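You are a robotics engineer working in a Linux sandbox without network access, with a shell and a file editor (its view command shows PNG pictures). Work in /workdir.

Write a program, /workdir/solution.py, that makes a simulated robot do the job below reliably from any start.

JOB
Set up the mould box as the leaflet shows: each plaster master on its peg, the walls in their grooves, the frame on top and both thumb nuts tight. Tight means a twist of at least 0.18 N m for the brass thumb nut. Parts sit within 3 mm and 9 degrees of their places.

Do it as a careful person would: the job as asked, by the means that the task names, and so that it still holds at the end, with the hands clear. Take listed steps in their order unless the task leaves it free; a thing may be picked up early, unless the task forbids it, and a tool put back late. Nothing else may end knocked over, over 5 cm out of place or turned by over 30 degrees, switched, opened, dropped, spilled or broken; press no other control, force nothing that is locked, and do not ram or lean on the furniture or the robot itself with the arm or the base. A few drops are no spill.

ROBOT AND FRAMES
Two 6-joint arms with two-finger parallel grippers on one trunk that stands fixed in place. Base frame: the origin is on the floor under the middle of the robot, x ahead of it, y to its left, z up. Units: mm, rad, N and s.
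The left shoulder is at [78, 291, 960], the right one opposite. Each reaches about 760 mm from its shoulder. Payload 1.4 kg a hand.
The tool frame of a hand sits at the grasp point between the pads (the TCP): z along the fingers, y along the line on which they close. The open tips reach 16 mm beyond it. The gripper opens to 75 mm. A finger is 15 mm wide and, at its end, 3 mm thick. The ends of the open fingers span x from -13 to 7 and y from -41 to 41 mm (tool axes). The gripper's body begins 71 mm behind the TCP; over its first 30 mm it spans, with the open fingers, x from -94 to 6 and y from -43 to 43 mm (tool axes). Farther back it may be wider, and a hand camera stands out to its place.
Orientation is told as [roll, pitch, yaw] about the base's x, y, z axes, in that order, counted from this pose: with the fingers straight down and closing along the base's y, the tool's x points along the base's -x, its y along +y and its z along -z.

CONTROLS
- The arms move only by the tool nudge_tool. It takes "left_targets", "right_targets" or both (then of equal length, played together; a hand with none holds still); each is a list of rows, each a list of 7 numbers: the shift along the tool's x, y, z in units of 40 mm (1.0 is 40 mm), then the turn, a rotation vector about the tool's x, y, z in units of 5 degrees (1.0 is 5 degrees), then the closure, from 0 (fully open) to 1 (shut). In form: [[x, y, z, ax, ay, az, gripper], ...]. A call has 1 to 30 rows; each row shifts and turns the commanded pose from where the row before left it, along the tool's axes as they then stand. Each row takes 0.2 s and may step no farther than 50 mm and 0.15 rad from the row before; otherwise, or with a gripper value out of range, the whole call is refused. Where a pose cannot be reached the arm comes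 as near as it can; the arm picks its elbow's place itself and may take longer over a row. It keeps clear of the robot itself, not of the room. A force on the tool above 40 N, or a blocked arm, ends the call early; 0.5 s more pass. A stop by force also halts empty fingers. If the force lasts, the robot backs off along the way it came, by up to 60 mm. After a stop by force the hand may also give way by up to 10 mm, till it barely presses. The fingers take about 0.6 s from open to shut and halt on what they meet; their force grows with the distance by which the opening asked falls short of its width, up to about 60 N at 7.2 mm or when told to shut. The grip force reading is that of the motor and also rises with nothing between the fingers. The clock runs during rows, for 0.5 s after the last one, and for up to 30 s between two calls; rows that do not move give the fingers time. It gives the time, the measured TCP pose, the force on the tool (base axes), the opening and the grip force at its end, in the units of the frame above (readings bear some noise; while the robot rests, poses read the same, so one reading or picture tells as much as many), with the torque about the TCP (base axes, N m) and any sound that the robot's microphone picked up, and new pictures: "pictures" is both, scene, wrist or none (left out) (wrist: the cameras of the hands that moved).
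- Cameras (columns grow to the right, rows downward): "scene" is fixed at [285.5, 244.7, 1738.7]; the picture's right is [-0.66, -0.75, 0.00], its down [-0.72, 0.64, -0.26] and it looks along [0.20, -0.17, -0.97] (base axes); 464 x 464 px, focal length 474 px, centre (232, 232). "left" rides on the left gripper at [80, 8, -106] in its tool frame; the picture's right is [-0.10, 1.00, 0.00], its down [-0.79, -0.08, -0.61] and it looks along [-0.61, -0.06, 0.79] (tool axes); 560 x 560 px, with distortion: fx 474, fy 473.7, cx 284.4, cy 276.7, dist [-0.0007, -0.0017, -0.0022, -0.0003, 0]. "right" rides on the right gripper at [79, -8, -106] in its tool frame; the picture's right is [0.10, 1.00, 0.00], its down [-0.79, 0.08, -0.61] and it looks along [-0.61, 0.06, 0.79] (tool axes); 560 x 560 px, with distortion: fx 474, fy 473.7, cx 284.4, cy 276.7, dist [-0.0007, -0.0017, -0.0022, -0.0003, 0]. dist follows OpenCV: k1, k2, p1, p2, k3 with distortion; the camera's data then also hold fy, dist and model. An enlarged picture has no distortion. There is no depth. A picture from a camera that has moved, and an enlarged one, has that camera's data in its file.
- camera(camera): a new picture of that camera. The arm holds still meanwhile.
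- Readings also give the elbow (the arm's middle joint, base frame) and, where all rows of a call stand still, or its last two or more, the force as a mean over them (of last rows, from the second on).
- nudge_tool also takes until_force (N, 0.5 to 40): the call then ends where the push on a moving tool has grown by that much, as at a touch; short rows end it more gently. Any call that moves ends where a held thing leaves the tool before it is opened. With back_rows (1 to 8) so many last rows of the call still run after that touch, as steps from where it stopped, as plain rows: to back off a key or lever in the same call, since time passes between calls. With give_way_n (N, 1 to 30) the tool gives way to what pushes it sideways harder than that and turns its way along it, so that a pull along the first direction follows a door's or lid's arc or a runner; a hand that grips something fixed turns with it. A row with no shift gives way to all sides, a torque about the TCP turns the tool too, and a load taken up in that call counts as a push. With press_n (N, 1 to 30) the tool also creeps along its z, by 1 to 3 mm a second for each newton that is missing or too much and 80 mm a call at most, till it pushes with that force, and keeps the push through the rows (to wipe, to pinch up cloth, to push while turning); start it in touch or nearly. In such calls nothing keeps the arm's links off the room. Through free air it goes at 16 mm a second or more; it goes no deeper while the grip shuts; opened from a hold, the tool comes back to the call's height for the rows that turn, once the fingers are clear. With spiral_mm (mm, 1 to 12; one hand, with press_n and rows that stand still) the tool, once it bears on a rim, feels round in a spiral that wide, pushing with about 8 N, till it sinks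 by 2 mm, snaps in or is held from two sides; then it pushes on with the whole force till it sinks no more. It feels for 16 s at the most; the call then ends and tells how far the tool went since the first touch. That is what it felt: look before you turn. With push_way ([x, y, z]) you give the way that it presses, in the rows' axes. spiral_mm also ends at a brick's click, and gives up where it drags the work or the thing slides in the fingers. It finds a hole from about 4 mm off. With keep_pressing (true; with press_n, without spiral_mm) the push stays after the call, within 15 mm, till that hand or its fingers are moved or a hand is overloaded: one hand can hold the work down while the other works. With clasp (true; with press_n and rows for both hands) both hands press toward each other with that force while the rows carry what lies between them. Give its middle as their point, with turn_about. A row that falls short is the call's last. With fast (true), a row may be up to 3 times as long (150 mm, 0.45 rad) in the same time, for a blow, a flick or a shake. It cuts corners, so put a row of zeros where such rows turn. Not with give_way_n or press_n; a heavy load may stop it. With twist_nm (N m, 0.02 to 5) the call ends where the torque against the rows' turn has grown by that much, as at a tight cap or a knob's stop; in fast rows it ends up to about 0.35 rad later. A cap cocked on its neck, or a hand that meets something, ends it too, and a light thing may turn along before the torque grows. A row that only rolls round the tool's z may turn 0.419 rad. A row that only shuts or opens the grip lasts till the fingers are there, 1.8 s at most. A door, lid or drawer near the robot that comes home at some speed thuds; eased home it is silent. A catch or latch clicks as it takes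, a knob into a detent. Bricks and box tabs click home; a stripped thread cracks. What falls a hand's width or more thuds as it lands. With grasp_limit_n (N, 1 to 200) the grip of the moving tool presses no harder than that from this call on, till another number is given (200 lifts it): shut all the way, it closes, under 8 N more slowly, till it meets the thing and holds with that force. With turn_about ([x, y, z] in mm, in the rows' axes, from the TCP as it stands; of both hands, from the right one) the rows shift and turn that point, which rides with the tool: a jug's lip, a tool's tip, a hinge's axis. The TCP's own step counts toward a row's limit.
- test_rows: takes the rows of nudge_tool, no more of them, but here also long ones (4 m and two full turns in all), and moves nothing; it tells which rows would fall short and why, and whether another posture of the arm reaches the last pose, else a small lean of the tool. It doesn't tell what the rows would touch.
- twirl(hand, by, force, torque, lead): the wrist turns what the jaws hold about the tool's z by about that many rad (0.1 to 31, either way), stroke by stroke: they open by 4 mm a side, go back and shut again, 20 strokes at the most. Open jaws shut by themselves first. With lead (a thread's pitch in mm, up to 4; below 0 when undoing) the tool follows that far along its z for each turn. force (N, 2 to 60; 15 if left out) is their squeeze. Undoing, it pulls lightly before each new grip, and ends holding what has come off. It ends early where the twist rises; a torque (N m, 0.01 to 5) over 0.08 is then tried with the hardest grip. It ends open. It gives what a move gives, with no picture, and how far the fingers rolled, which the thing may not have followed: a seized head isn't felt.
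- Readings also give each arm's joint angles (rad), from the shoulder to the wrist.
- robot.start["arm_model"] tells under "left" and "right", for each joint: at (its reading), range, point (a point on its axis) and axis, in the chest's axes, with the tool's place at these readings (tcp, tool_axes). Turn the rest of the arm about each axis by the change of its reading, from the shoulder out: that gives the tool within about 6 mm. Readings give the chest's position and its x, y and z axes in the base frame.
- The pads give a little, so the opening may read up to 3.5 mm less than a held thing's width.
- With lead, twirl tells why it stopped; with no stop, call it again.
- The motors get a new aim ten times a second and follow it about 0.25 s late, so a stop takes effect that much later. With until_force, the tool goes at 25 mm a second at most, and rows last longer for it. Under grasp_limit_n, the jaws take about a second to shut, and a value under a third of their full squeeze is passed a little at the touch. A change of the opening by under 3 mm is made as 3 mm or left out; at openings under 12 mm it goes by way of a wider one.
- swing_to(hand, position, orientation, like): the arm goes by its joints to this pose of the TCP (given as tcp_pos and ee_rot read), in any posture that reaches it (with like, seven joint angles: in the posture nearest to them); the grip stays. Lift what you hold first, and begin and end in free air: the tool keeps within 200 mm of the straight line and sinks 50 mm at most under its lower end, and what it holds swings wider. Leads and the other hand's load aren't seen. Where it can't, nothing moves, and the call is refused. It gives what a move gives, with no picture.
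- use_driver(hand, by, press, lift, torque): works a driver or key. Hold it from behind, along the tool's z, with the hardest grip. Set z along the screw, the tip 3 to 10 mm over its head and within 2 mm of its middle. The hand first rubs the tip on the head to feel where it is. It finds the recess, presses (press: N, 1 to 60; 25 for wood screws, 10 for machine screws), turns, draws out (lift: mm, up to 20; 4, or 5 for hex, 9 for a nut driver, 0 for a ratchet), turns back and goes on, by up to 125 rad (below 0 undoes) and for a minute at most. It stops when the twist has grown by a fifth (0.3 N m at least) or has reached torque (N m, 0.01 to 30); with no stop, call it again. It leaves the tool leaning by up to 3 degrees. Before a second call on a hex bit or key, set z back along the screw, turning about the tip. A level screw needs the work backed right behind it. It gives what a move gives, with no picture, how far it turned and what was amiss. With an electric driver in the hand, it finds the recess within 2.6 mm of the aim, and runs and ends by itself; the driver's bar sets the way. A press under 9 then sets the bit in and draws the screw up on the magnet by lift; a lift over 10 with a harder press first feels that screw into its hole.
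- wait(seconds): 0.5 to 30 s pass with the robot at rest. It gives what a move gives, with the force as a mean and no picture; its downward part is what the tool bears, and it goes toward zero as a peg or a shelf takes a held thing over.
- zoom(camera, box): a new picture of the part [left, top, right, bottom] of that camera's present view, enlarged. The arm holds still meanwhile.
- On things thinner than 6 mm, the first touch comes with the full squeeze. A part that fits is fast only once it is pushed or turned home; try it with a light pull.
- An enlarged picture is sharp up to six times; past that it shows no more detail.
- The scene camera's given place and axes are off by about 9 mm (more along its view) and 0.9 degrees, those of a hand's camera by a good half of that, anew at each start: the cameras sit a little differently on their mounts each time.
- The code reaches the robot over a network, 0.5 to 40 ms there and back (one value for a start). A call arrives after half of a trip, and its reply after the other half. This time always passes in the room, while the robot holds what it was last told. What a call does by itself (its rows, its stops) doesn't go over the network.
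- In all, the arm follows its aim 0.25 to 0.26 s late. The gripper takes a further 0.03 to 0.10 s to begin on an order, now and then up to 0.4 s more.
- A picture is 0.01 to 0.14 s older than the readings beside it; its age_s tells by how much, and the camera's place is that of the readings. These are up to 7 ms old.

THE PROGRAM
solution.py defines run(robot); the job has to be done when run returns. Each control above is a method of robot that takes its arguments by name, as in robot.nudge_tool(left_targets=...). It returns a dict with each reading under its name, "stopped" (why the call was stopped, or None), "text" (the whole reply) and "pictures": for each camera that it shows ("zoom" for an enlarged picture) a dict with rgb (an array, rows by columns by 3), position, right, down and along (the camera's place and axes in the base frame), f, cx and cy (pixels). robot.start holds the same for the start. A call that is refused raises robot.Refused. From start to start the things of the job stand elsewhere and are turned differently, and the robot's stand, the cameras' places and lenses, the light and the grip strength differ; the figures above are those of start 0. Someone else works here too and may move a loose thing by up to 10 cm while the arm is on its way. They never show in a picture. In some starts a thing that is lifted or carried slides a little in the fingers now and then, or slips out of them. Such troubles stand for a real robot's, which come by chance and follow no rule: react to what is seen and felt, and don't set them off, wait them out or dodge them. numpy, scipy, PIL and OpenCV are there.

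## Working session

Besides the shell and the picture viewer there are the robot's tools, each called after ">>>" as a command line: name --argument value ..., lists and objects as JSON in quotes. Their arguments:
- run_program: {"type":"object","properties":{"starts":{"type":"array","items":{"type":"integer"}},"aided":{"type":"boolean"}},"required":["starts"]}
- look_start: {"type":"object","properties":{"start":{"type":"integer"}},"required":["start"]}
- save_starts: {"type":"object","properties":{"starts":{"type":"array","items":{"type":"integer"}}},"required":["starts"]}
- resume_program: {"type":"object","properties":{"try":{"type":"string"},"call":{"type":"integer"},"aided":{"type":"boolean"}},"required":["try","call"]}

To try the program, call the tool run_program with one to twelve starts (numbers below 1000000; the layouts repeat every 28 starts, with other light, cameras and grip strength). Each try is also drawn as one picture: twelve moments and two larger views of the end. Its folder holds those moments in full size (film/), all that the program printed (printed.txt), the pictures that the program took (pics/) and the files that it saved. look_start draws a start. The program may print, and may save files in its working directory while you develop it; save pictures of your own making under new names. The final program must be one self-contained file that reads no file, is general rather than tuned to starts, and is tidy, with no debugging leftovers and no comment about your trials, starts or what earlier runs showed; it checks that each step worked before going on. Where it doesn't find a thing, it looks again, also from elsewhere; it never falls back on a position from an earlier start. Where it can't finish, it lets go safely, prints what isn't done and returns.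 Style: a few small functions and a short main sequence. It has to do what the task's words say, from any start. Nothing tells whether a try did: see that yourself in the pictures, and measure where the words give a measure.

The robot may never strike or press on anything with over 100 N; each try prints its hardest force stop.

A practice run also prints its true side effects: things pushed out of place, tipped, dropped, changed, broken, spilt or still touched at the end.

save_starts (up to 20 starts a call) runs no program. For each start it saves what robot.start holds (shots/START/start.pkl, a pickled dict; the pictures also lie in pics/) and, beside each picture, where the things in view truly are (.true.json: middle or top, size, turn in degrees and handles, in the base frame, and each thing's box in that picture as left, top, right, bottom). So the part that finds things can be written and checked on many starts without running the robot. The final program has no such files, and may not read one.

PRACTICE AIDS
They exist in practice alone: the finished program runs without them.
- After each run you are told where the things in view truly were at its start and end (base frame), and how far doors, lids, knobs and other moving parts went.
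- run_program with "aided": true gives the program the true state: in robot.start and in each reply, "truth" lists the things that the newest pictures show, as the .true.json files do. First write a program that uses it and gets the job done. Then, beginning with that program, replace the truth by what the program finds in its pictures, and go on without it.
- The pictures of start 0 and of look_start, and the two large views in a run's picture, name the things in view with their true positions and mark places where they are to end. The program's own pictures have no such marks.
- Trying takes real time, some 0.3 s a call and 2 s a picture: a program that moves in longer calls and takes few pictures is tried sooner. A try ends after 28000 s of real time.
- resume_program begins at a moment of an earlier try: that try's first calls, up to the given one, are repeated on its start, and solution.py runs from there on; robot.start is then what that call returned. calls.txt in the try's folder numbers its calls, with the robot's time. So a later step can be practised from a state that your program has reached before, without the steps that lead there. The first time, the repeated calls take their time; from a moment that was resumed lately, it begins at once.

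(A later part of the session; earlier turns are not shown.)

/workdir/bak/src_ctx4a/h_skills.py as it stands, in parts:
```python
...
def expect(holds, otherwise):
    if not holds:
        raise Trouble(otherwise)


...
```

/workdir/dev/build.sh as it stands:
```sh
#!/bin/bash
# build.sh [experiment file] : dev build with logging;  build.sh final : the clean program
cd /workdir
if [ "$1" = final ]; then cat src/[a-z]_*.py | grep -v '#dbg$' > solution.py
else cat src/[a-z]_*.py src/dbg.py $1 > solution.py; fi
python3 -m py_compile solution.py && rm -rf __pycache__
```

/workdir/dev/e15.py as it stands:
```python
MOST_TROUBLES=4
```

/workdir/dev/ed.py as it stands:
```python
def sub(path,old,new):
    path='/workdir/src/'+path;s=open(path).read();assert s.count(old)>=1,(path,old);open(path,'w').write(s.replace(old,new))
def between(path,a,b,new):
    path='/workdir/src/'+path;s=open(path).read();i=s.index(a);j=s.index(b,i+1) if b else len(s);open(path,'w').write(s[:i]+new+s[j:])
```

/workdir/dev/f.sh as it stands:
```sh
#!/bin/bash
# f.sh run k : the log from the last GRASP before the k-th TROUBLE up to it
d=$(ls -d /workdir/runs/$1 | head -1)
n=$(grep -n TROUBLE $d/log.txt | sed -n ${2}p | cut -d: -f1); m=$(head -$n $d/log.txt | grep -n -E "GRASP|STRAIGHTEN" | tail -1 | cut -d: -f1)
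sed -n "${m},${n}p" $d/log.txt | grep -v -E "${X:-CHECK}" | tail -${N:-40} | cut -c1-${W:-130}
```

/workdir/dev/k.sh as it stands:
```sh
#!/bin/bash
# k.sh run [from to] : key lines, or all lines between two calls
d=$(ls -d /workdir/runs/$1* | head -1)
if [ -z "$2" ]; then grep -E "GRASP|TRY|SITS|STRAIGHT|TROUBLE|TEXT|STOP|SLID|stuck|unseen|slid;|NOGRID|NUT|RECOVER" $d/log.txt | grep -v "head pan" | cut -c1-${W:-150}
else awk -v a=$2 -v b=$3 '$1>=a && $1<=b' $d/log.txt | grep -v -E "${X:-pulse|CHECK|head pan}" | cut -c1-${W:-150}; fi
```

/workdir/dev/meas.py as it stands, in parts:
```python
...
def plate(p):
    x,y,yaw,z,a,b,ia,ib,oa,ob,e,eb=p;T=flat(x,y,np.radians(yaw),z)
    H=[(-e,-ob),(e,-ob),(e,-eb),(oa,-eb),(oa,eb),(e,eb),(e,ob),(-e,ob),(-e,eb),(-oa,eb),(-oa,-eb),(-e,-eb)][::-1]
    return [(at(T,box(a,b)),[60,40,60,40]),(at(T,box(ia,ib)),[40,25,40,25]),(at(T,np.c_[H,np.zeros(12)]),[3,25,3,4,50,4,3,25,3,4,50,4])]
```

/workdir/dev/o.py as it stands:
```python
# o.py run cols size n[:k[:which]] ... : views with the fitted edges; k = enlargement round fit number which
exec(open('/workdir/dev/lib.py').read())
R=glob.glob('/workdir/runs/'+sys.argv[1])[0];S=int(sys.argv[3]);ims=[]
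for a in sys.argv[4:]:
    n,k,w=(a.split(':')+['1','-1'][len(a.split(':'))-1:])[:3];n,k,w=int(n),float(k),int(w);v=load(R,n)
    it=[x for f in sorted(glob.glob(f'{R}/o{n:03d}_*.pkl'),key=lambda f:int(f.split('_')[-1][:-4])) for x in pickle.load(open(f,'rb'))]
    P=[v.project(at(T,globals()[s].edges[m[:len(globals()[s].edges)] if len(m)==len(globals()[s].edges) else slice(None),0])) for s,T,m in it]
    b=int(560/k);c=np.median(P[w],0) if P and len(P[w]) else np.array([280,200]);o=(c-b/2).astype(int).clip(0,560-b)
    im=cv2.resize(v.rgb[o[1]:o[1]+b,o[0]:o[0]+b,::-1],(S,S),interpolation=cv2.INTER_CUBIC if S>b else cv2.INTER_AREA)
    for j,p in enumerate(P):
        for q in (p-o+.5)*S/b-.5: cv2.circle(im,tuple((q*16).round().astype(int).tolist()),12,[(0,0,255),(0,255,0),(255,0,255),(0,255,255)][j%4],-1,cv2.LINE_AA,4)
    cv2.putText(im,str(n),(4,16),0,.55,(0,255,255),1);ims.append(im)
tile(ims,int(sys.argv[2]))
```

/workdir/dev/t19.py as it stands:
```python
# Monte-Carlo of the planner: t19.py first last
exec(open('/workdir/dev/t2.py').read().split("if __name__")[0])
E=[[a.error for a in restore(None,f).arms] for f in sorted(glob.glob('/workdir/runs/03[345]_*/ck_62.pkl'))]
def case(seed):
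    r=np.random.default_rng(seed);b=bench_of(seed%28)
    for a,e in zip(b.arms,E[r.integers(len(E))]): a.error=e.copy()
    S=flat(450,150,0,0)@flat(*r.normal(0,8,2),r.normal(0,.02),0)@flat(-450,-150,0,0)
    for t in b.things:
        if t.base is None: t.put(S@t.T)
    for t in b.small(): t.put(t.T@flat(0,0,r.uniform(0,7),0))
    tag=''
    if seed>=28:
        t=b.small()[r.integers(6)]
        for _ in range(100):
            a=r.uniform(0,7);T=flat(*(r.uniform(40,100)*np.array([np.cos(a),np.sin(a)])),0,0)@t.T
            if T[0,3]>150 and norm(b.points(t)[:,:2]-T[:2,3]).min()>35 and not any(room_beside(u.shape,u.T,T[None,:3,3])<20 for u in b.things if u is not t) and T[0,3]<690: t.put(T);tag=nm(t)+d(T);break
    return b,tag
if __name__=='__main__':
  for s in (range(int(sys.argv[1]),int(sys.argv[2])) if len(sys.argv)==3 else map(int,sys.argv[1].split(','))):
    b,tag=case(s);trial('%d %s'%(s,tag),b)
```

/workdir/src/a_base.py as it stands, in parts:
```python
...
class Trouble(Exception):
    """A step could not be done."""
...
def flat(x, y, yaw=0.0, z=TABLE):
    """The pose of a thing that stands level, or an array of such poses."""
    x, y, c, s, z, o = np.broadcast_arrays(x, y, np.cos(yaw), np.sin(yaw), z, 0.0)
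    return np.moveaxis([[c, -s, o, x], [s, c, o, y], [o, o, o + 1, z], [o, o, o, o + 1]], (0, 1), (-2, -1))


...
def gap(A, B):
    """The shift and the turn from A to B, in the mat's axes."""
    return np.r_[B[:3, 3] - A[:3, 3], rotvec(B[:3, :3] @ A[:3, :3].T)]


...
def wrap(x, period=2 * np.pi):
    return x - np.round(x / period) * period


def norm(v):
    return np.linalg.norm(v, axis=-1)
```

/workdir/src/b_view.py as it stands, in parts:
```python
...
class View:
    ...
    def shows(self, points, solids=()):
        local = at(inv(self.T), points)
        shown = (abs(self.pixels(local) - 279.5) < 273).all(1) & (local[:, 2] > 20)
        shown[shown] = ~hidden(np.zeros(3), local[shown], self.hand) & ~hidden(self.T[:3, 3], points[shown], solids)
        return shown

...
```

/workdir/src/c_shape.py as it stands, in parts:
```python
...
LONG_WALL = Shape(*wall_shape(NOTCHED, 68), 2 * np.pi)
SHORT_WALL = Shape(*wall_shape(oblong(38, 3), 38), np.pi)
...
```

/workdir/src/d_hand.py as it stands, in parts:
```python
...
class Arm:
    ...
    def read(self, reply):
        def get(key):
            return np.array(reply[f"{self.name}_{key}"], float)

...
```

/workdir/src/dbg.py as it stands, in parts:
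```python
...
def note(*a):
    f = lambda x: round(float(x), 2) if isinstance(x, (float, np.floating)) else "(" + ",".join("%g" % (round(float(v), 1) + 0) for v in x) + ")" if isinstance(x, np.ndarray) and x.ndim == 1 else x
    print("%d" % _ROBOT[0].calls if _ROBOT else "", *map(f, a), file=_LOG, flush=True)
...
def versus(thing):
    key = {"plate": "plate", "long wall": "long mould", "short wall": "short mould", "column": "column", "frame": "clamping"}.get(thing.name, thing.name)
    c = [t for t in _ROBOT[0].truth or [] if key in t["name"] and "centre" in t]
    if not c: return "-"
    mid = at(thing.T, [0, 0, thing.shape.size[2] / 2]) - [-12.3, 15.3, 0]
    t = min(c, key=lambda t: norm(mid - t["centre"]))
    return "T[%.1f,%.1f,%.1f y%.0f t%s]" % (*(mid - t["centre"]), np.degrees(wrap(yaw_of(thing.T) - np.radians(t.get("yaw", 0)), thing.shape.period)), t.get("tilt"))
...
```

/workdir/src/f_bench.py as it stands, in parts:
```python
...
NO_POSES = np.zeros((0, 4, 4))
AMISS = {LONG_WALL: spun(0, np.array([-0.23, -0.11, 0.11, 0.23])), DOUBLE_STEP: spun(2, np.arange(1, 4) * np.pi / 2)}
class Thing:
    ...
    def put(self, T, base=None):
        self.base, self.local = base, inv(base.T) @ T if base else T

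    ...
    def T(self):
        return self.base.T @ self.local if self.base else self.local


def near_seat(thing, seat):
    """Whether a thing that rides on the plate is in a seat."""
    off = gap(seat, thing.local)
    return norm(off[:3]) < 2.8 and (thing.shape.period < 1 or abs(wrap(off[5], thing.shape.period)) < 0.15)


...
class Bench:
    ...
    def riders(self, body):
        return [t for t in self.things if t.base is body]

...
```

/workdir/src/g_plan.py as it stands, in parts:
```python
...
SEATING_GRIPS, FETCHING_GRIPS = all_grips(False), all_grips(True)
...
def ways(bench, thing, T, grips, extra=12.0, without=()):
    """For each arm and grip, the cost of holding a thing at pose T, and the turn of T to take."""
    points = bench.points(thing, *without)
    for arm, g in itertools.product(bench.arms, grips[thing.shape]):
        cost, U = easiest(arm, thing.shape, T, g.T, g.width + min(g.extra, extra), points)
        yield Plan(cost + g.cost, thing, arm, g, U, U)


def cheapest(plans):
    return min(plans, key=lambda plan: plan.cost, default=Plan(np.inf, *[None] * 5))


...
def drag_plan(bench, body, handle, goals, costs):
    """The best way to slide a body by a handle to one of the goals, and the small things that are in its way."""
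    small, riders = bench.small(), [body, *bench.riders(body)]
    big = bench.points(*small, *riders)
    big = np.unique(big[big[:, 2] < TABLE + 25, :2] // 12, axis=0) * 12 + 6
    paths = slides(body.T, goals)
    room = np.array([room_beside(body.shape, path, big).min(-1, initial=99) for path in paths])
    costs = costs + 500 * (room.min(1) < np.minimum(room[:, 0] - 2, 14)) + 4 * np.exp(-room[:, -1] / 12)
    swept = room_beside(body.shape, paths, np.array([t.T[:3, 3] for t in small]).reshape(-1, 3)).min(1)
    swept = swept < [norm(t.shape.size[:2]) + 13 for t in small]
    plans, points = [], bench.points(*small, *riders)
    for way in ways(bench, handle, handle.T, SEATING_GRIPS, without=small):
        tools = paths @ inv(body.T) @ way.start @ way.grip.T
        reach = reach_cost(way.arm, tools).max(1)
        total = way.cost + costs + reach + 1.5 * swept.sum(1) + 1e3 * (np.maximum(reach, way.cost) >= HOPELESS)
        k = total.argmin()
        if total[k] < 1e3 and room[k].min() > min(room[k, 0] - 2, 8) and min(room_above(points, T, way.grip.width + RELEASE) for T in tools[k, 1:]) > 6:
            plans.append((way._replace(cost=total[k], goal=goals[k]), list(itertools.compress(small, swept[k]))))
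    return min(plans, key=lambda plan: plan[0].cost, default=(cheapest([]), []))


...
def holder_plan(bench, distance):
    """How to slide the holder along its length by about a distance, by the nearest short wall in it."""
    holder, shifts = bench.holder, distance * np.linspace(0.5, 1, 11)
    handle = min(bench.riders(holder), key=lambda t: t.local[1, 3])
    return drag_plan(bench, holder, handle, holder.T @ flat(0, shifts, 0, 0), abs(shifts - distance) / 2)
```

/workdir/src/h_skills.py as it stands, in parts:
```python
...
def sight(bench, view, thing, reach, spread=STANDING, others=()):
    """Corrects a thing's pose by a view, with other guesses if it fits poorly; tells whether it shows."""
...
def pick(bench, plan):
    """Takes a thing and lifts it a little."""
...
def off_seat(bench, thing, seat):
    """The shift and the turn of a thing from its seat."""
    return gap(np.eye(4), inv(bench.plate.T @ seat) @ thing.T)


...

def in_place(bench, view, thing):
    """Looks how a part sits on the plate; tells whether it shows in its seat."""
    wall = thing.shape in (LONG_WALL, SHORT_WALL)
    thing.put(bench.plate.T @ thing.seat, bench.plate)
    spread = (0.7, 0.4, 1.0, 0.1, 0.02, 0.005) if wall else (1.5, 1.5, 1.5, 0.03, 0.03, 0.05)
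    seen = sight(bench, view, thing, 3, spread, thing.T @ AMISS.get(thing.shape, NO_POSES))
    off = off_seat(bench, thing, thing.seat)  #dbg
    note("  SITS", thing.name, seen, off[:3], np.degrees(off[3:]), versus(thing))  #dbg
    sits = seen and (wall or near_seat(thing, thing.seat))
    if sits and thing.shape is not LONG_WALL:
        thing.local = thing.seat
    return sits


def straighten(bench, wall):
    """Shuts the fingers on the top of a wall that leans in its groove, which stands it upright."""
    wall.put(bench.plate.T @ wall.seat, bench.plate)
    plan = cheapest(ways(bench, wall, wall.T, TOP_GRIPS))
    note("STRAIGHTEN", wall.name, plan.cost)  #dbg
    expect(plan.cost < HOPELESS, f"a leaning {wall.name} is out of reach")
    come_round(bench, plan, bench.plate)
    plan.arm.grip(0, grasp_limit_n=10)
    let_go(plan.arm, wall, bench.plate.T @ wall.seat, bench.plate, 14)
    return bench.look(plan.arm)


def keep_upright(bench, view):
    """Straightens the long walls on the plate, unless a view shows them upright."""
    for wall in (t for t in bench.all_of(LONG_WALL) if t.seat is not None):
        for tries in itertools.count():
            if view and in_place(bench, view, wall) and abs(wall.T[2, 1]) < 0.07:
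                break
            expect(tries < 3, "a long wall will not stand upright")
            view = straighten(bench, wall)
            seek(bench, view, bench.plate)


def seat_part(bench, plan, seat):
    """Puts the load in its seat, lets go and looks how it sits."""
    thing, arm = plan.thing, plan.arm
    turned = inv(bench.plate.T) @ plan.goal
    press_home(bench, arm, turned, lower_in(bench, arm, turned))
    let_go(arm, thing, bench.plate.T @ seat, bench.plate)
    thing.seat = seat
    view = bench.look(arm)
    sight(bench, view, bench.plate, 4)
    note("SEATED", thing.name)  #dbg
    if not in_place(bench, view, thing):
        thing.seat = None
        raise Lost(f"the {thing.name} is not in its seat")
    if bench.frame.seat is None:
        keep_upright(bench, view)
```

```bash
cd /workdir; cat > /tmp/p3.py <<'E'
exec(open('/workdir/dev/ed.py').read())
sub('g_plan.py',"swept = swept < [norm(t.shape.size[:2]) + 13 for t in small]","swept = swept < [norm(t.shape.size[:2]) + (80 if t.T[0, 3] < 235 and body is bench.plate else 13) for t in small]")
between('g_plan.py','''    holder, shifts = bench.holder, distance''',None,'''    holder, (aside, along) = bench.holder, np.reshape(np.meshgrid((0, -15, 15), distance * np.linspace(0.5, 1, 11)), (2, -1))
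    handle = min(bench.riders(holder), key=lambda t: t.local[1, 3])
    return drag_plan(bench, holder, handle, holder.T @ flat(aside, along, 0, 0), abs(along - distance) / 2 + abs(aside))
''')
between('h_skills.py','def in_place(','def straighten(','''def look_at_seat(bench, view, thing):
    """Looks how a part sits on the plate; tells whether it shows."""
    wall = thing.shape in (LONG_WALL, SHORT_WALL)
    thing.put(bench.plate.T @ thing.seat, bench.plate)
    spread = (0.7, 0.4, 1.0, 0.1, 0.02, 0.005) if wall else (1.5, 1.5, 1.5, 0.03, 0.03, 0.05)
    seen = sight(bench, view, thing, 3, spread, thing.T @ AMISS.get(thing.shape, NO_POSES))
    off = off_seat(bench, thing, thing.seat)  #dbg
    note("  SITS", thing.name, seen, off[:3], np.degrees(off[3:]), versus(thing))  #dbg
    return seen


''')
sub('h_skills.py','view and in_place(bench, view, wall)','view and look_at_seat(bench, view, wall)')
between('h_skills.py','''    if not in_place(bench, view, thing):''','''    if bench.frame.seat is None:''','''    seen = look_at_seat(bench, view, thing)
    if not (seen and near_seat(thing, seat)):
        thing.seat = None
        expect(seen, f"the {thing.name} is not in its seat", Lost)
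        pick(bench, cheapest(ways(bench, thing, thing.T, SEATING_GRIPS)))
        raise Trouble(f"the {thing.name} did not sit right")
    thing.local = seat
''')
sub('f_bench.py','''    off = gap(seat, thing.local)
    return norm(off[:3]) < 2.8 and (thing.shape.period < 1 or abs(wrap(off[5], thing.shape.period)) < 0.15)''','''    off = gap(seat, thing.local)
    return norm(off[:2]) < 2.6 and off[2] < 2.3 and (thing.shape.period < 1 or abs(wrap(off[5], thing.shape.period)) < 0.15)''')
E
python3 /tmp/p3.py; grep -h "SITS" runs/03[4-7]*/log.txt | grep True | awk '{for(i=1;i<=NF;i++) if($i ~ /^\(/){split($i,a,/[(,)]/); if(a[2]*a[2]+a[3]*a[3]>1.6) print; break}}';  (python3 dev/t19.py 58,3 > /tmp/a.txt &  python3 dev/t19.py 52,24 > /tmp/b.txt; wait); cut -c1-300 /tmp/a.txt /tmp/b.txt
```

```text
462   SITS frame True (1.2,-0.5,0) (-0.1,0.1,-0.2) T[-0.3,0.6,-0.0 y-0 t0]
635   SITS frame True (-1.3,0,0) (0.1,-0.1,0) T[-0.1,-0.5,0.0 y0 t0]
430   SITS frame True (-1.2,0.6,0.4) (0.3,-0.1,-0.1) T[-0.0,-1.2,0.4 y-0 t0]
149   SITS wall block True (0.8,1.8,0.5) (0.1,0.2,-0.6) T[0.7,0.3,1.0 y-0 t0]
591   SITS short wall True (-1.4,0,3.1) (-0.1,0.3,-0.1) T[1.2,-0.9,-0.9 y-0 t1]
520   SITS frame True (1.1,-1,-0.2) (0.2,-0.2,-0.2) T[1.0,-0.5,-0.2 y-0 t0]
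58 ds(672,321,3) 70s fs>l; c>l; tn>l; DRAG p l(400,120,-93); wb>l l0.8 c10; DRAG h l87; fs>l; c>l; DRAG h l56; ds>l c8; DRAG h l141; f:R12 LEAN0.3; N 4.0 4.1
3  22s ds>l; fs>l; tn>r; N 4.1 4.1
52 fs(248,191,-1) 64s tn>r; tn>r; DRAG p l(320,60,35); wb>l; ds>l; c>r; N 4.1 4.0
24  24s wb>l; ds>l; c>r; f:L12 LEAN0.3; N 4.0 4.2
```

```bash
cd /workdir; dev/build.sh dev/e15.py
```

```text
(no output)
```

>>> run_program --starts '[53,55,65,66,67,68,69,70,71,72]' --aided true

```text
start 53: the program ran to its end; ended at 1338 s after 873 calls; force stops 0; side effects: none; picture: runs/043_start53/film.png
truly, at the start (base frame, mm): grooved mould plate middle [514.0, 173.0, 776.0], turned -77.0 degrees; wall block master middle [462.0, 309.0, 749.0], turned -14.0 degrees; double step master middle [381.0, 190.0, 751.0], turned -134.0 degrees; fluted column master middle [648.0, 125.0, 752.0], turned 38.0 degrees; floor square master middle [696.0, 169.0, 746.0], turned 135.0 degrees; long mould wall middle [562.0, 407.0, 767.0], turned -116.0 degrees; short mould wall middle [486.0, 443.0, 767.0], turned -116.0 degrees; long mould wall middle [524.0, 425.0, 767.0], turned -116.0 degrees; short mould wall middle [448.0, 461.0, 767.0], turned -116.0 degrees; clamping frame middle [559.0, -109.0, 757.0], turned -93.0 degrees; brass thumb nut middle [454.0, -87.0, 747.0], turned 32.0 degrees; brass thumb nut middle [449.0, -164.0, 747.0], turned 113.0 degrees; slotted parts holder middle [505.0, 434.0, 749.0], turned -116.0 degrees; ribbed parts rest middle [559.0, -109.0, 747.0], turned -93.0 degrees
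truly, at the end (base frame, mm): grooved mould plate middle [412.0, 73.0, 776.0], turned -126.0 degrees; wall block master middle [441.0, 84.0, 763.0], turned -126.0 degrees; double step master middle [408.0, 41.0, 765.0], turned -126.0 degrees; fluted column master middle [383.0, 64.0, 766.0], turned 118.0 degrees; floor square master middle [416.0, 105.0, 760.0], turned 144.0 degrees; long mould wall middle [380.0, 96.0, 770.0], turned 54.0 degrees; short mould wall middle [446.0, 121.0, 770.0], turned 144.0 degrees; long mould wall middle [444.0, 50.0, 770.0], turned -126.0 degrees; short mould wall middle [377.0, 25.0, 770.0], turned 144.0 degrees; clamping frame middle [412.0, 71.0, 795.0], turned -126.0 degrees; brass thumb nut middle [459.0, 138.0, 805.0], turned 146.0 degrees; brass thumb nut middle [365.0, 7.0, 805.0], turned 41.0 degrees; slotted parts holder middle [498.0, 437.0, 749.0], turned -115.0 degrees
The mould box is set up.

start 55: the program ran to its end; ended at 1497 s after 932 calls; force stops 0; side effects: none; picture: runs/043_start55/film.png
truly, at the start (base frame, mm): grooved mould plate middle [597.0, 54.0, 776.0], turned 88.0 degrees; wall block master middle [479.0, 57.0, 749.0], turned 127.0 degrees; double step master middle [339.0, 269.0, 751.0], turned -53.0 degrees; fluted column master middle [350.0, 41.0, 752.0], turned -172.0 degrees; floor square master middle [425.0, -9.0, 746.0], turned -1.0 degrees; long mould wall middle [537.0, 282.0, 767.0], turned -73.0 degrees; short mould wall middle [457.0, 257.0, 767.0], turned -73.0 degrees; long mould wall middle [497.0, 270.0, 767.0], turned -73.0 degrees; short mould wall middle [417.0, 244.0, 767.0], turned -73.0 degrees; clamping frame middle [592.0, -182.0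, 757.0], turned -117.0 degrees; brass thumb nut middle [477.0, 4.0, 747.0], turned -149.0 degrees; brass thumb nut middle [439.0, -99.0, 747.0], turned 38.0 degrees; ribbed parts rest middle [592.0, -182.0, 747.0], turned -117.0 degrees; door middle [-100.0, 672.0, 999.0], turned to 0.0 degrees (shut 0.0, open 100.0); slotted parts holder middle [477.0, 263.0, 749.0], turned -73.0 degrees
truly, at the end (base frame, mm): grooved mould plate middle [410.0, 67.0, 776.0], turned 77.0 degrees; wall block master middle [387.0, 45.0, 763.0], turned -103.0 degrees; double step master middle [401.0, 97.0, 765.0], turned 77.0 degrees; fluted column master middle [434.0, 86.0, 766.0], turned -25.0 degrees; floor square master middle [419.0, 36.0, 760.0], turned 77.0 degrees; long mould wall middle [448.0, 58.0, 770.0], turned -103.0 degrees; short mould wall middle [423.0, 124.0, 770.0], turned -13.0 degrees; long mould wall middle [372.0, 75.0, 770.0], turned 77.0 degrees; clamping frame middle [410.0, 66.0, 795.0], turned -103.0 degrees; brass thumb nut middle [392.0, -12.0, 806.0], turned -86.0 degrees; brass thumb nut middle [429.0, 145.0, 811.0], turned -88.0 degrees; slotted parts holder middle [476.0, 263.0, 749.0], turned -72.0 degrees; ribbed parts rest middle [592.0, -182.0, 747.0], turned -117.0 degrees
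truly, parts that move: door turns from 0 (shut) to 100 (open) degrees: 0 at the start, 0 to 0 on the way, 0 at the end
Trying again: the floor square is not where it was.
Trying again: the long wall is not in its seat.
Trying again: the thumb nut is not where it was.
Trying again: the thumb nut is not where it was.
Not done: a thumb nut is not tight; a thumb nut is not tight.

start 65: the program ran to its end; ended at 1478 s after 996 calls; force stops 0; side effects: none; picture: runs/043_start65/film.png
truly, at the start (base frame, mm): grooved mould plate middle [450.0, 55.0, 776.0], turned -83.0 degrees; wall block master middle [639.0, 401.0, 749.0], turned 15.0 degrees; double step master middle [385.0, 208.0, 751.0], turned 58.0 degrees; fluted column master middle [328.0, -189.0, 752.0], turned -76.0 degrees; floor square master middle [301.0, 80.0, 746.0], turned 165.0 degrees; long mould wall middle [604.0, 230.0, 767.0], turned -102.0 degrees; short mould wall middle [522.0, 247.0, 767.0], turned -102.0 degrees; long mould wall middle [563.0, 239.0, 767.0], turned -102.0 degrees; short mould wall middle [481.0, 256.0, 767.0], turned -102.0 degrees; clamping frame middle [553.0, -190.0, 757.0], turned -79.0 degrees; brass thumb nut middle [375.0, -156.0, 747.0], turned 93.0 degrees; brass thumb nut middle [458.0, -269.0, 747.0], turned 95.0 degrees; ribbed parts rest middle [553.0, -190.0, 747.0], turned -79.0 degrees; slotted parts holder middle [542.0, 243.0, 749.0], turned -102.0 degrees
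truly, at the end (base frame, mm): grooved mould plate middle [362.0, 46.0, 776.0], turned -46.0 degrees; wall block master middle [356.0, 76.0, 763.0], turned -46.0 degrees; double step master middle [393.0, 37.0, 765.0], turned -46.0 degrees; fluted column master middle [366.0, 16.0, 766.0], turned -87.0 degrees; floor square master middle [331.0, 55.0, 760.0], turned -137.0 degrees; long mould wall middle [335.0, 19.0, 770.0], turned 134.0 degrees; short mould wall middle [322.0, 89.0, 770.0], turned -136.0 degrees; long mould wall middle [391.0, 74.0, 770.0], turned -46.0 degrees; short mould wall middle [404.0, 4.0, 770.0], turned -136.0 degrees; clamping frame middle [363.0, 47.0, 795.0], turned -46.0 degrees; brass thumb nut middle [306.0, 104.0, 805.0], turned -13.0 degrees; brass thumb nut middle [419.0, -12.0, 805.0], turned 59.0 degrees; slotted parts holder middle [531.0, 246.0, 749.0], turned -103.0 degrees; ribbed parts rest middle [553.0, -190.0, 747.0], turned -79.0 degrees
Trying again: the short wall did not sit right.
The mould box is set up.

start 66: the program ran to its end; ended at 1189 s after 793 calls; force stops 0; side effects: none; picture: runs/043_start66/film.png
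truly, at the start (base frame, mm): grooved mould plate middle [366.0, 143.0, 776.0], turned -145.0 degrees; wall block master middle [309.0, 325.0, 749.0], turned 121.0 degrees; double step master middle [364.0, 350.0, 751.0], turned 161.0 degrees; fluted column master middle [566.0, 111.0, 752.0], turned 65.0 degrees; floor square master middle [555.0, 49.0, 746.0], turned 152.0 degrees; long mould wall middle [550.0, 346.0, 767.0], turned -94.0 degrees; short mould wall middle [466.0, 352.0, 767.0], turned -94.0 degrees; long mould wall middle [508.0, 349.0, 767.0], turned -94.0 degrees; short mould wall middle [424.0, 354.0, 767.0], turned -94.0 degrees; clamping frame middle [488.0, -96.0, 757.0], turned -87.0 degrees; brass thumb nut middle [516.0, 205.0, 747.0], turned 96.0 degrees; brass thumb nut middle [396.0, -50.0, 747.0], turned 178.0 degrees; slotted parts holder middle [487.0, 350.0, 749.0], turned -94.0 degrees; ribbed parts rest middle [488.0, -96.0, 747.0], turned -87.0 degrees
truly, at the end (base frame, mm): grooved mould plate middle [358.0, 106.0, 776.0], turned 151.0 degrees; wall block master middle [372.0, 78.0, 763.0], turned -30.0 degrees; double step master middle [327.0, 106.0, 765.0], turned 151.0 degrees; fluted column master middle [347.0, 134.0, 766.0], turned 4.0 degrees; floor square master middle [390.0, 106.0, 760.0], turned -30.0 degrees; long mould wall middle [377.0, 140.0, 770.0], turned -29.0 degrees; short mould wall middle [307.0, 135.0, 770.0], turned -119.0 degrees; long mould wall middle [339.0, 72.0, 770.0], turned 151.0 degrees; short mould wall middle [410.0, 78.0, 770.0], turned 61.0 degrees; clamping frame middle [358.0, 107.0, 795.0], turned -29.0 degrees; brass thumb nut middle [429.0, 66.0, 805.0], turned -39.0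 degrees; brass thumb nut middle [287.0, 145.0, 805.0], turned -177.0 degrees; slotted parts holder middle [486.0, 350.0, 749.0], turned -94.0 degrees; ribbed parts rest middle [488.0, -96.0, 747.0], turned -87.0 degrees
The mould box is set up.

start 67: the program ran to its end; ended at 1044 s after 674 calls; force stops 0; side effects: none; picture: runs/043_start67/film.png
truly, at the start (base frame, mm): grooved mould plate middle [516.0, 152.0, 776.0], turned -96.0 degrees; wall block master middle [621.0, 461.0, 749.0], turned 64.0 degrees; double step master middle [621.0, 277.0, 751.0], turned 35.0 degrees; fluted column master middle [443.0, 298.0, 752.0], turned -18.0 degrees; floor square master middle [668.0, 141.0, 746.0], turned 164.0 degrees; long mould wall middle [539.0, 411.0, 767.0], turned -89.0 degrees; short mould wall middle [455.0, 409.0, 767.0], turned -89.0 degrees; long mould wall middle [497.0, 410.0, 767.0], turned -89.0 degrees; short mould wall middle [413.0, 408.0, 767.0], turned -89.0 degrees; clamping frame middle [649.0, -81.0, 757.0], turned -92.0 degrees; brass thumb nut middle [381.0, 179.0, 747.0], turned 136.0 degrees; brass thumb nut middle [415.0, -121.0, 747.0], turned 3.0 degrees; slotted parts holder middle [476.0, 409.0, 749.0], turned -89.0 degrees; door middle [-100.0, 772.0, 999.0], turned to 0.0 degrees (shut 0.0, open 100.0)
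truly, at the end (base frame, mm): grooved mould plate middle [437.0, 91.0, 776.0], turned -120.0 degrees; wall block master middle [464.0, 106.0, 763.0], turned 60.0 degrees; double step master middle [436.0, 59.0, 765.0], turned -120.0 degrees; fluted column master middle [408.0, 80.0, 766.0], turned -134.0 degrees; floor square master middle [437.0, 123.0, 760.0], turned -30.0 degrees; long mould wall middle [471.0, 72.0, 770.0], turned -120.0 degrees; short mould wall middle [408.0, 40.0, 770.0], turned 150.0 degrees; long mould wall middle [404.0, 111.0, 770.0], turned 60.0 degrees; short mould wall middle [466.0, 143.0, 770.0], turned 150.0 degrees; clamping frame middle [436.0, 91.0, 795.0], turned -120.0 degrees; brass thumb nut middle [397.0, 175.0, 754.0], turned 60.0 degrees; brass thumb nut middle [477.0, 161.0, 811.0], turned 75.0 degrees; slotted parts holder middle [476.0, 409.0, 749.0], turned -89.0 degrees; door lever middle [189.0, 772.0, 1021.0], turned to -0.0 degrees (shut 0.0, open 40.0)
truly, parts that move: door turns from 0 (shut) to 100 (open) degrees: 0 at the start, 0 to 0 on the way, 0 at the end; door lever turns from 0 (shut) to 40 (open) degrees: -0 at the start, -0 to -0 on the way, -0 at the end
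Trying again: the left hand lost its load or met something.
Trying again: a part can't be found.
Trying again: a part can't be found.
Trying again: a part can't be found.
Not done: the thumb nut is not in its place; a thumb nut is not tight; a thumb nut is not tight.

start 68: the program ran to its end; ended at 1514 s after 1009 calls; force stops 0; side effects: none; picture: runs/043_start68/film.png
truly, at the start (base frame, mm): grooved mould plate middle [464.0, 142.0, 776.0], turned -9.0 degrees; wall block master middle [562.0, -48.0, 749.0], turned 69.0 degrees; double step master middle [389.0, 290.0, 751.0], turned -18.0 degrees; fluted column master middle [532.0, 8.0, 752.0], turned -19.0 degrees; floor square master middle [511.0, -79.0, 746.0], turned 9.0 degrees; long mould wall middle [640.0, 290.0, 767.0], turned -90.0 degrees; short mould wall middle [556.0, 290.0, 767.0], turned -90.0 degrees; long mould wall middle [598.0, 290.0, 767.0], turned -90.0 degrees; short mould wall middle [514.0, 290.0, 767.0], turned -90.0 degrees; clamping frame middle [594.0, -189.0, 757.0], turned -86.0 degrees; brass thumb nut middle [391.0, -106.0, 747.0], turned -163.0 degrees; brass thumb nut middle [468.0, -138.0, 747.0], turned -52.0 degrees; slotted parts holder middle [577.0, 290.0, 749.0], turned -90.0 degrees; ribbed parts rest middle [594.0, -189.0, 747.0], turned -86.0 degrees
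truly, at the end (base frame, mm): grooved mould plate middle [415.0, 91.0, 776.0], turned 40.0 degrees; wall block master middle [384.0, 86.0, 763.0], turned 40.0 degrees; double step master middle [426.0, 120.0, 765.0], turned 40.0 degrees; fluted column master middle [445.0, 91.0, 766.0], turned -66.0 degrees; floor square master middle [404.0, 60.0, 760.0], turned 40.0 degrees; long mould wall middle [440.0, 61.0, 770.0], turned -140.0 degrees; long mould wall middle [389.0, 120.0, 770.0], turned 40.0 degrees; short mould wall middle [459.0, 129.0, 770.0], turned 130.0 degrees; clamping frame middle [414.0, 91.0, 795.0], turned -140.0 degrees; brass thumb nut middle [353.0, 38.0, 805.0], turned -32.0 degrees; brass thumb nut middle [477.0, 143.0, 805.0], turned 91.0 degrees; slotted parts holder middle [565.0, 291.0, 749.0], turned -90.0 degrees; ribbed parts rest middle [594.0, -189.0, 747.0], turned -86.0 degrees
The mould box is set up.

start 69: the program ran to its end; ended at 1328 s after 892 calls; force stops 0; side effects: none; picture: runs/043_start69/film.png
truly, at the start (base frame, mm): grooved mould plate middle [344.0, 193.0, 776.0], turned -101.0 degrees; wall block master middle [497.0, 468.0, 749.0], turned -3.0 degrees; double step master middle [448.0, 499.0, 751.0], turned -179.0 degrees; fluted column master middle [704.0, -1.0, 752.0], turned -129.0 degrees; floor square master middle [620.0, 165.0, 746.0], turned 171.0 degrees; long mould wall middle [597.0, 382.0, 767.0], turned -83.0 degrees; short mould wall middle [514.0, 372.0, 767.0], turned -83.0 degrees; long mould wall middle [555.0, 377.0, 767.0], turned -83.0 degrees; short mould wall middle [472.0, 367.0, 767.0], turned -83.0 degrees; clamping frame middle [515.0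, -75.0, 757.0], turned -85.0 degrees; brass thumb nut middle [474.0, 105.0, 747.0], turned -148.0 degrees; brass thumb nut middle [539.0, 206.0, 747.0], turned 151.0 degrees; ribbed parts rest middle [515.0, -75.0, 747.0], turned -85.0 degrees; slotted parts holder middle [535.0, 374.0, 749.0], turned -83.0 degrees; door middle [-150.0, 772.0, 999.0], turned to 0.0 degrees (shut 0.0, open 100.0)
truly, at the end (base frame, mm): grooved mould plate middle [346.0, 94.0, 776.0], turned -52.0 degrees; wall block master middle [344.0, 125.0, 763.0], turned 128.0 degrees; double step master middle [375.0, 81.0, 765.0], turned -53.0 degrees; fluted column master middle [346.0, 63.0, 766.0], turned -154.0 degrees; floor square master middle [317.0, 106.0, 760.0], turned -142.0 degrees; short mould wall middle [310.0, 141.0, 770.0], turned -143.0 degrees; long mould wall middle [377.0, 118.0, 770.0], turned -52.0 degrees; short mould wall middle [381.0, 47.0, 770.0], turned -142.0 degrees; clamping frame middle [346.0, 93.0, 795.0], turned -52.0 degrees; brass thumb nut middle [297.0, 158.0, 805.0], turned -25.0 degrees; brass thumb nut middle [396.0, 30.0, 805.0], turned 34.0 degrees; slotted parts holder middle [523.0, 374.0, 749.0], turned -83.0 degrees
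truly, parts that move: door turns from 0 (shut) to 100 (open) degrees: 0 at the start, 0 to 0 on the way, 0 at the end
The mould box is set up.

start 70: the program ran to its end; ended at 1569 s after 1014 calls; force stops 0; side effects: none; picture: runs/043_start70/film.png
truly, at the start (base frame, mm): grooved mould plate middle [555.0, 12.0, 776.0], turned -136.0 degrees; wall block master middle [415.0, -8.0, 749.0], turned -82.0 degrees; double step master middle [411.0, 242.0, 751.0], turned -5.0 degrees; fluted column master middle [364.0, -162.0, 752.0], turned -176.0 degrees; floor square master middle [367.0, -289.0, 746.0], turned -168.0 degrees; long mould wall middle [673.0, 258.0, 767.0], turned -87.0 degrees; short mould wall middle [589.0, 254.0, 767.0], turned -87.0 degrees; long mould wall middle [631.0, 256.0, 767.0], turned -87.0 degrees; short mould wall middle [547.0, 252.0, 767.0], turned -87.0 degrees; clamping frame middle [553.0, -223.0, 757.0], turned -120.0 degrees; brass thumb nut middle [335.0, 31.0, 747.0], turned -70.0 degrees; brass thumb nut middle [387.0, -108.0, 747.0], turned 165.0 degrees; ribbed parts rest middle [553.0, -223.0, 747.0], turned -120.0 degrees; door middle [-100.0, 622.0, 999.0], turned to 0.0 degrees (shut 0.0, open 100.0)
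truly, at the end (base frame, mm): grooved mould plate middle [414.0, 46.0, 776.0], turned -112.0 degrees; wall block master middle [439.0, 64.0, 763.0], turned -112.0 degrees; double step master middle [418.0, 14.0, 765.0], turned -112.0 degrees; fluted column master middle [388.0, 30.0, 766.0], turned -59.0 degrees; floor square master middle [409.0, 78.0, 760.0], turned -22.0 degrees; long mould wall middle [377.0, 61.0, 770.0], turned 68.0 degrees; short mould wall middle [435.0, 101.0, 770.0], turned -22.0 degrees; long mould wall middle [450.0, 32.0, 770.0], turned -112.0 degrees; short mould wall middle [392.0, -9.0, 770.0], turned 158.0 degrees; clamping frame middle [413.0, 47.0, 795.0], turned -112.0 degrees; brass thumb nut middle [444.0, 121.0, 805.0], turned 5.0 degrees; brass thumb nut middle [384.0, -29.0, 805.0], turned -101.0 degrees; ribbed parts rest middle [553.0, -223.0, 747.0], turned -120.0 degrees; slotted parts holder middle [598.0, 257.0, 749.0], turned -87.0 degrees
truly, parts that move: door turns from 0 (shut) to 100 (open) degrees: 0 at the start, 0 to 0 on the way, 0 at the end
Trying again: the column is not where it was.
The mould box is set up.

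start 71: the program ran to its end; ended at 1738 s after 1114 calls; force stops 0; side effects: none; picture: runs/043_start71/film.png
truly, at the start (base frame, mm): grooved mould plate middle [508.0, 93.0, 776.0], turned -91.0 degrees; wall block master middle [404.0, 90.0, 749.0], turned 133.0 degrees; double step master middle [361.0, 171.0, 751.0], turned 135.0 degrees; fluted column master middle [613.0, 145.0, 752.0], turned -90.0 degrees; floor square master middle [354.0, 96.0, 746.0], turned 70.0 degrees; long mould wall middle [493.0, 317.0, 767.0], turned -88.0 degrees; short mould wall middle [409.0, 314.0, 767.0], turned -88.0 degrees; long mould wall middle [451.0, 315.0, 767.0], turned -88.0 degrees; short mould wall middle [367.0, 312.0, 767.0], turned -88.0 degrees; clamping frame middle [529.0, -143.0, 757.0], turned -76.0 degrees; brass thumb nut middle [304.0, 90.0, 747.0], turned -28.0 degrees; brass thumb nut middle [387.0, 3.0, 747.0], turned 167.0 degrees; slotted parts holder middle [430.0, 314.0, 749.0], turned -88.0 degrees; ribbed parts rest middle [529.0, -143.0, 747.0], turned -76.0 degrees
truly, at the end (base frame, mm): grooved mould plate middle [362.0, 10.0, 776.0], turned -140.0 degrees; wall block master middle [392.0, 14.0, 763.0], turned 40.0 degrees; double step master middle [350.0, -20.0, 765.0], turned -140.0 degrees; fluted column master middle [331.0, 8.0, 766.0], turned -25.0 degrees; floor square master middle [373.0, 40.0, 760.0], turned -140.0 degrees; long mould wall middle [336.0, 40.0, 770.0], turned 41.0 degrees; short mould wall middle [317.0, -29.0, 770.0], turned -50.0 degrees; long mould wall middle [387.0, -21.0, 770.0], turned -140.0 degrees; short mould wall middle [406.0, 49.0, 770.0], turned -49.0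 degrees; clamping frame middle [363.0, 9.0, 795.0], turned 40.0 degrees; brass thumb nut middle [300.0, -43.0, 805.0], turned 178.0 degrees; brass thumb nut middle [423.0, 62.0, 805.0], turned -86.0 degrees; slotted parts holder middle [430.0, 314.0, 749.0], turned -88.0 degrees; ribbed parts rest middle [529.0, -143.0, 747.0], turned -76.0 degrees
Trying again: the long wall would not go down.
Trying again: the long wall would not go in.
The mould box is set up.

start 72: the program ran to its end; ended at 1360 s after 902 calls; force stops 0; side effects: none; picture: runs/043_start72/film.png
truly, at the start (base frame, mm): grooved mould plate middle [558.0, 102.0, 776.0], turned -94.0 degrees; wall block master middle [357.0, 204.0, 749.0], turned 13.0 degrees; double step master middle [366.0, 423.0, 751.0], turned -23.0 degrees; fluted column master middle [390.0, 71.0, 752.0], turned 140.0 degrees; floor square master middle [477.0, -54.0, 746.0], turned -133.0 degrees; long mould wall middle [581.0, 343.0, 767.0], turned -64.0 degrees; short mould wall middle [506.0, 306.0, 767.0], turned -64.0 degrees; long mould wall middle [543.0, 325.0, 767.0], turned -64.0 degrees; short mould wall middle [468.0, 288.0, 767.0], turned -64.0 degrees; clamping frame middle [497.0, -209.0, 757.0], turned -75.0 degrees; brass thumb nut middle [410.0, 191.0, 747.0], turned 10.0 degrees; brass thumb nut middle [306.0, -9.0, 747.0], turned -82.0 degrees; ribbed parts rest middle [497.0, -209.0, 747.0], turned -75.0 degrees; slotted parts holder middle [524.0, 316.0, 749.0], turned -64.0 degrees
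truly, at the end (base frame, mm): grooved mould plate middle [366.0, 2.0, 776.0], turned -148.0 degrees; wall block master middle [397.0, 2.0, 763.0], turned -148.0 degrees; fluted column master middle [336.0, 6.0, 766.0], turned 174.0 degrees; floor square master middle [381.0, 31.0, 760.0], turned -148.0 degrees; long mould wall middle [345.0, 36.0, 770.0], turned 32.0 degrees; short mould wall middle [316.0, -29.0, 770.0], turned -58.0 degrees; long mould wall middle [387.0, -30.0, 770.0], turned -148.0 degrees; short mould wall middle [416.0, 34.0, 770.0], turned -58.0 degrees; clamping frame middle [365.0, 3.0, 795.0], turned 32.0 degrees; brass thumb nut middle [435.0, 46.0, 805.0], turned -98.0 degrees; slotted parts holder middle [522.0, 314.0, 749.0], turned -64.0 degrees; door lever middle [139.0, 672.0, 1021.0], turned to -0.0 degrees (shut 0.0, open 40.0); ribbed parts rest middle [497.0, -209.0, 747.0], turned -75.0 degrees
truly, parts that move: door lever turns from 0 (shut) to 40 (open) degrees: -0 at the start, -0 to -0 on the way, -0 at the end
The mould box is set up.
```

```bash
cd /workdir; for s in 55:2 55:3 55:4 65:1 71:1; do echo "== $s"; N=12 X="CHECK|pulse| go |VIEW|slid\?" dev/f.sh 043_start${s%:*} ${s#*:}; done
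```

```text
== 55:2
402   before (0.2,0.2,11) (-0.1,-0.2,-0.1)
403   landed (0.7,-0.4,-0.4) (-0.2,-0.1,0) 6.24
404  load long wall (0,0,0) (0.1,0,0) s 0.96 T[1.1,-0.6,-1.0 y-0 t0]
404  sight plate (0,-0.1,0) (0,0,0) s 0.9 T[0.8,-0.0,0.0 y-0 t0]
404   TRY 0 long wall (0.6,-0.2,0) (-0.2,-0.2,0) depth 5.79 F (-0.8,0.2,-2)
405   down (0.4,-0.7,-0.4) (-0.3,-0.2,0) F (-0.9,-0.6,2.3)
407  grip 11.9 -> 12.2 0.1
409  sight plate (0.1,0,0) (0,0,0) s 0.94 T[0.8,0.0,0.0 y-0 t0]
409 SEATED long wall
409  sight long wall (0,0.1,0) (-2.8,-11.2,0) s 0.43 T[0.6,-0.9,-0.4 y-0 t13]
409   SITS long wall False (0,0,0) (0,0,0) T[4.9,-2.1,0.0 y-0 t13]
409 TROUBLE the long wall is not in its seat
== 55:3
826 nut nut [392.0, -12.0, 807.0] 69.0 tilt 0 [799.0, 814.0] plate ([410.0, 67.0], 77.0) tool (0.8,0.5,16.1) q5 -1.91 F (2.1,2.9,0
830  grip 0 -> 25.9 59.7
842   NUT turns 5.0 depth 51.7 F (2.3,3.4,15.9) idle 0.08 (-2,0,0,0,0,3,0)
844  grip 50.0 -> 49.9 0.2
845 NUT left 1.7 -2.4
847 right carry (270,-380,960) h 856.39 room 25.0 miss (1.7,0.7,-1.5)
849 left carry (418,159,880) h 880.0 room 25.0 miss (0.3,0.3,-0.2)
850  plate hidden
850  sight plate (-0.8,0.5,0) (0,0,0) s 0.99 T[0.7,-0.7,0.0 y-0 t0]
853  sight plate (0,0,0) (0,0,0) s 1.0 T[0.6,-0.7,0.0 y-0 t0]
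853  sight thumb nut (0.1,-0.1,0) (0,0,0.1) s 0.35 T[0.1,0.1,0.5 y15 t0]
853 TROUBLE the thumb nut is not where it was
== 55:4
914 right carry (260,-275,990) h 990.0 room 25.0 miss (1,-0.2,-3.1)
917 right carry (280,-385,990) h 990.0 room 25.0 miss (-0.3,0.8,0.7)
918 right mount (-0.2,-0.1,0) 0.83
918  there? plate (0,0.1,0) 0.87
918 NUT left 1.7 -2.4
920 right carry (270,-380,960) h 960.0 room 25.0 miss (-0.8,-0.3,-0.6)
922 left carry (417,160,880) h 880.0 room 25.0 miss (1,0.2,-1.4)
923  plate hidden
923  sight plate (0,0,0) (0,0,0) s 0.99 T[0.7,-0.7,0.0 y-0 t0]
926  sight plate (0,0,0) (0,0,0) s 0.99 T[0.6,-0.7,0.0 y-0 t0]
926  sight thumb nut (0.2,-0.1,0) (0,0,-0.3) s 0.36 T[0.2,0.1,0.5 y15 t0]
926 TROUBLE the thumb nut is not where it was
== 65:1
437 GRASP short wall left cost 20.04 at (389.2,16.6) lean 0.0 to (389.2,16.6)
439 left carry (390,17,850) h 830.26 room 11.89 miss (0.5,-1,-0.9)
440  sight short wall (4.6,4.2,0.1) (0,0,-0.1) s 0.64 T[3.9,3.4,2.9 y0 t0]
444  sight short wall (0.2,0.2,0) (0,0,0) s 0.6 T[4.1,2.6,2.9 y0 t0]
448  grip 0 -> 5.0 50.4
448   grasp miss (-0.1,0.1,0.4) (0.4,0,-0.1)
450  SLID (-6.9,-6.5,-2.8) (-11.3,12,0) s 0.45 0.79
450  load short wall (-6.9,-6.5,-2.8) (-11.3,12,0) s 0.79 T[1.6,1.5,-0.8 y0 t0]
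450 TROUBLE the short wall did not sit right
== 71:1
357   before (-0.2,-0.1,9.4) (0.2,0,0)
358   stuck at 5.4 (2.6,-0.6,4.4)
360  load long wall (0.2,0.2,0.2) (0.2,-0.2,0) s 0.87 T[1.3,1.4,4.1 y-1 t1]
360  sight plate (0.3,0.2,0) (0,0,0) s 0.92 T[-0.8,0.0,0.0 y0 t0]
360   down (3.5,-0.2,4.2) (-0.1,-1.9,-0.1) F (-1.8,-1,7.7)
362  load long wall (0.3,0.2,0.4) (0.2,-0.2,0) s 0.89 T[1.7,1.5,3.6 y-1 t2]
362  sight plate (0.1,0,0) (0,0,0) s 0.95 T[-0.6,0.1,0.0 y0 t0]
363   before (-0.1,0.3,10.4) (0,0,-0.2)
364   stuck at 6.06 (-0.2,0.2,6)
366  load long wall (-0.2,-0.1,0) (-0.1,0.3,-0.1) s 0.91 T[1.3,1.1,3.7 y0 t3]
366  sight plate (-0.1,-0.1,0) (0,0,0) s 0.94 T[-0.7,0.0,0.0 y0 t0]
366   down (0.4,0,6.7) (-0.2,0.2,-0.1) F (-2.2,1.8,11.5)
```

```bash
cd /workdir; g(){ grep -E "^$2  VIEW" runs/043_start$1/log.txt | awk '{print $3}'; }; a=$(g 55 853); b=$(g 55 826); c=$(g 55 409);  python3 dev/o.py 043_start55 3 400 $a:2.5 $b:2.5 $c:1.2; cp v/a.png v/b.png; python3 dev/o.py 043_start65 3 400 $(g 65 437):1.3 $(g 65 440):1.5 $(g 65 444):1.5;  python3 -c "
import cv2,numpy as np
cv2.imwrite('v/a.png',np.vstack([cv2.imread('v/b.png'),cv2.imread('v/a.png')]))"; X="CHECK|pulse| go |VIEW|slid\?" dev/k.sh 043_start65 425 437 | cut -c1-120; echo;  X="CHECK|pulse| go |VIEW|plate" dev/k.sh 043_start71 320 357 | cut -c1-120
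```

```text
425  load short wall (0,0.1,0) (0.1,0,-0.1) s 0.73 T[-0.8,-0.8,-0.1 y-0 t0]
425  sight plate (0,0,0) (0,0,0) s 0.99 T[0.1,-0.7,0.0 y0 t0]
430   before (-0.3,-0.5,47.6) (-0.2,0.3,0.1)
431   landed (-0.5,0,40.1) (0.2,0.2,0.2) 3.71
432  load short wall (0,0.1,0) (0.1,0.1,0) s 0.86 T[-0.4,-0.5,-0.7 y0 t0]
432  sight plate (0,0,0) (0,0,0) s 0.99 T[0.1,-0.7,0.0 y0 t0]
432   TRY 0 short wall (1.2,0,40.3) (0.1,0.3,-0.1) depth 3.49 F (-3.5,2,-0.4)
433   down (1.4,0.3,-0.4) (0.1,0.3,-0.1) F (-6.9,6,0.1)
435  grip 11.7 -> 12.2 0.0
437  sight plate (0,0,0) (0,0,0) s 1.0 T[0.1,-0.7,0.0 y0 t0]
437 SEATED short wall
437  sight short wall (-1.1,-1,2.8) (0.5,-0.5,0) s 0.61 T[-0.7,-0.9,2.8 y0 t0]
437   SITS short wall True (-1.5,0,2.8) (0,-0.7,0) T[-0.7,-0.9,2.8 y0 t0]
437 GRASP short wall left cost 20.04 at (389.2,16.6) lean 0.0 to (389.2,16.6)

320 SEATED long wall
320  sight long wall (-0.2,-0.2,0.5) (0.3,0.1,0) s 0.94 T[-0.4,0.3,0.5 y0 t0]
320   SITS long wall True (0.3,0,0.5) (-0.3,0.1,0) T[-0.4,0.3,0.5 y0 t0]
320  sight long wall (-0.2,-0.2,0.5) (0.3,0.1,0) s 0.94 T[-0.4,0.3,0.5 y0 t0]
320   SITS long wall True (0.3,0,0.5) (-0.3,0.1,0) T[-0.4,0.3,0.5 y0 t0]
320 GRASP long wall left cost 0.71 at (482.6,333.2) lean 0.0 to (323.9,55.3)
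323 left carry (483,327,842) h 852.99 room 24.84 miss (1.1,-0.5,0.1)
324  sight long wall (-2.3,-0.1,0) (0,0,0.7) s 0.96 T[-0.5,0.8,0.0 y1 t0]
327  sight long wall (0,-0.2,0) (0,0,0.1) s 0.83 T[-0.5,0.6,0.0 y1 t0]
331  grip 0 -> 5.5 51.3
331   grasp miss (-0.1,0.3,1) (-0.1,0.8,-0.1)
333  slid? (0.4,-0.2,-0.4) (0.6,-0.5,0) s 0.77 0.77
333  load long wall (0.4,-0.2,-0.4) (0.6,-0.5,0) s 0.77 T[0.1,0.7,-0.7 y1 t1]
336 left carry (328,59,827) h 827.4 room 6.01 miss (0,-0.1,0.6)
337  slid? (0.6,-0.1,0.4) (0,-0.5,-0.2) s 0.76 0.76
337  load long wall (0.6,-0.1,0.4) (0,-0.5,-0.2) s 0.76 T[0.2,-0.1,0.4 y0 t1]
339  slid? (0.4,0.3,0.6) (0.2,-0.3,0.1) s 0.79 0.79
339  load long wall (0.4,0.3,0.6) (0.2,-0.3,0.1) s 0.79 T[-0.3,0.3,1.1 y0 t0]
342   before (-0.1,0,10.2) (0.3,0,0)
343   landed (0.3,0.5,1) (0,-0.1,0) 4.84
344  slid? (0.5,0.4,0.7) (0.3,-0.3,0) s 0.79 0.79
344  load long wall (0.5,0.4,0.7) (0.3,-0.3,0) s 0.79 T[-0.0,0.7,2.0 y0 t0]
344   TRY 0 long wall (1.6,0.1,2) (0,-0.6,-0.1) depth 3.38 F (-1.1,1.8,-0.2)
345   stuck at 2.05 (1.5,-0.2,1.5)
347  slid? (0.4,0.3,0.6) (0.3,-0.3,0) s 0.82 0.82
347  load long wall (0.4,0.3,0.6) (0.3,-0.3,0) s 0.82 T[0.2,0.7,2.2 y0 t0]
347   down (2.2,0,2.3) (0,-1.4,-0.2) F (0,-0.5,7.3)
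349  slid? (0.3,0.3,0.5) (0.3,-0.2,0) s 0.87 0.87
349  load long wall (0.3,0.3,0.5) (0.3,-0.2,0) s 0.87 T[1.2,1.0,3.1 y-0 t2]
351   before (-0.3,0.1,9.9) (-0.2,0.1,0)
352   stuck at 3.98 (1.7,-0.1,3.3)
354  slid? (0.4,0.3,0.5) (0.3,-0.3,0) s 0.87 0.87
354  load long wall (0.4,0.3,0.5) (0.3,-0.3,0) s 0.87 T[0.9,1.2,3.4 y0 t0]
354   down (3,-0.2,3.4) (-0.1,-1.7,-0.2) F (-1.6,-0.1,8.3)
356  slid? (0.2,0.3,0.4) (0.2,-0.1,0) s 0.88 0.88
356  load long wall (0.2,0.3,0.4) (0.2,-0.1,0) s 0.88 T[1.3,0.8,3.9 y-1 t2]
357   before (-0.2,-0.1,9.4) (0.2,0,0)
```

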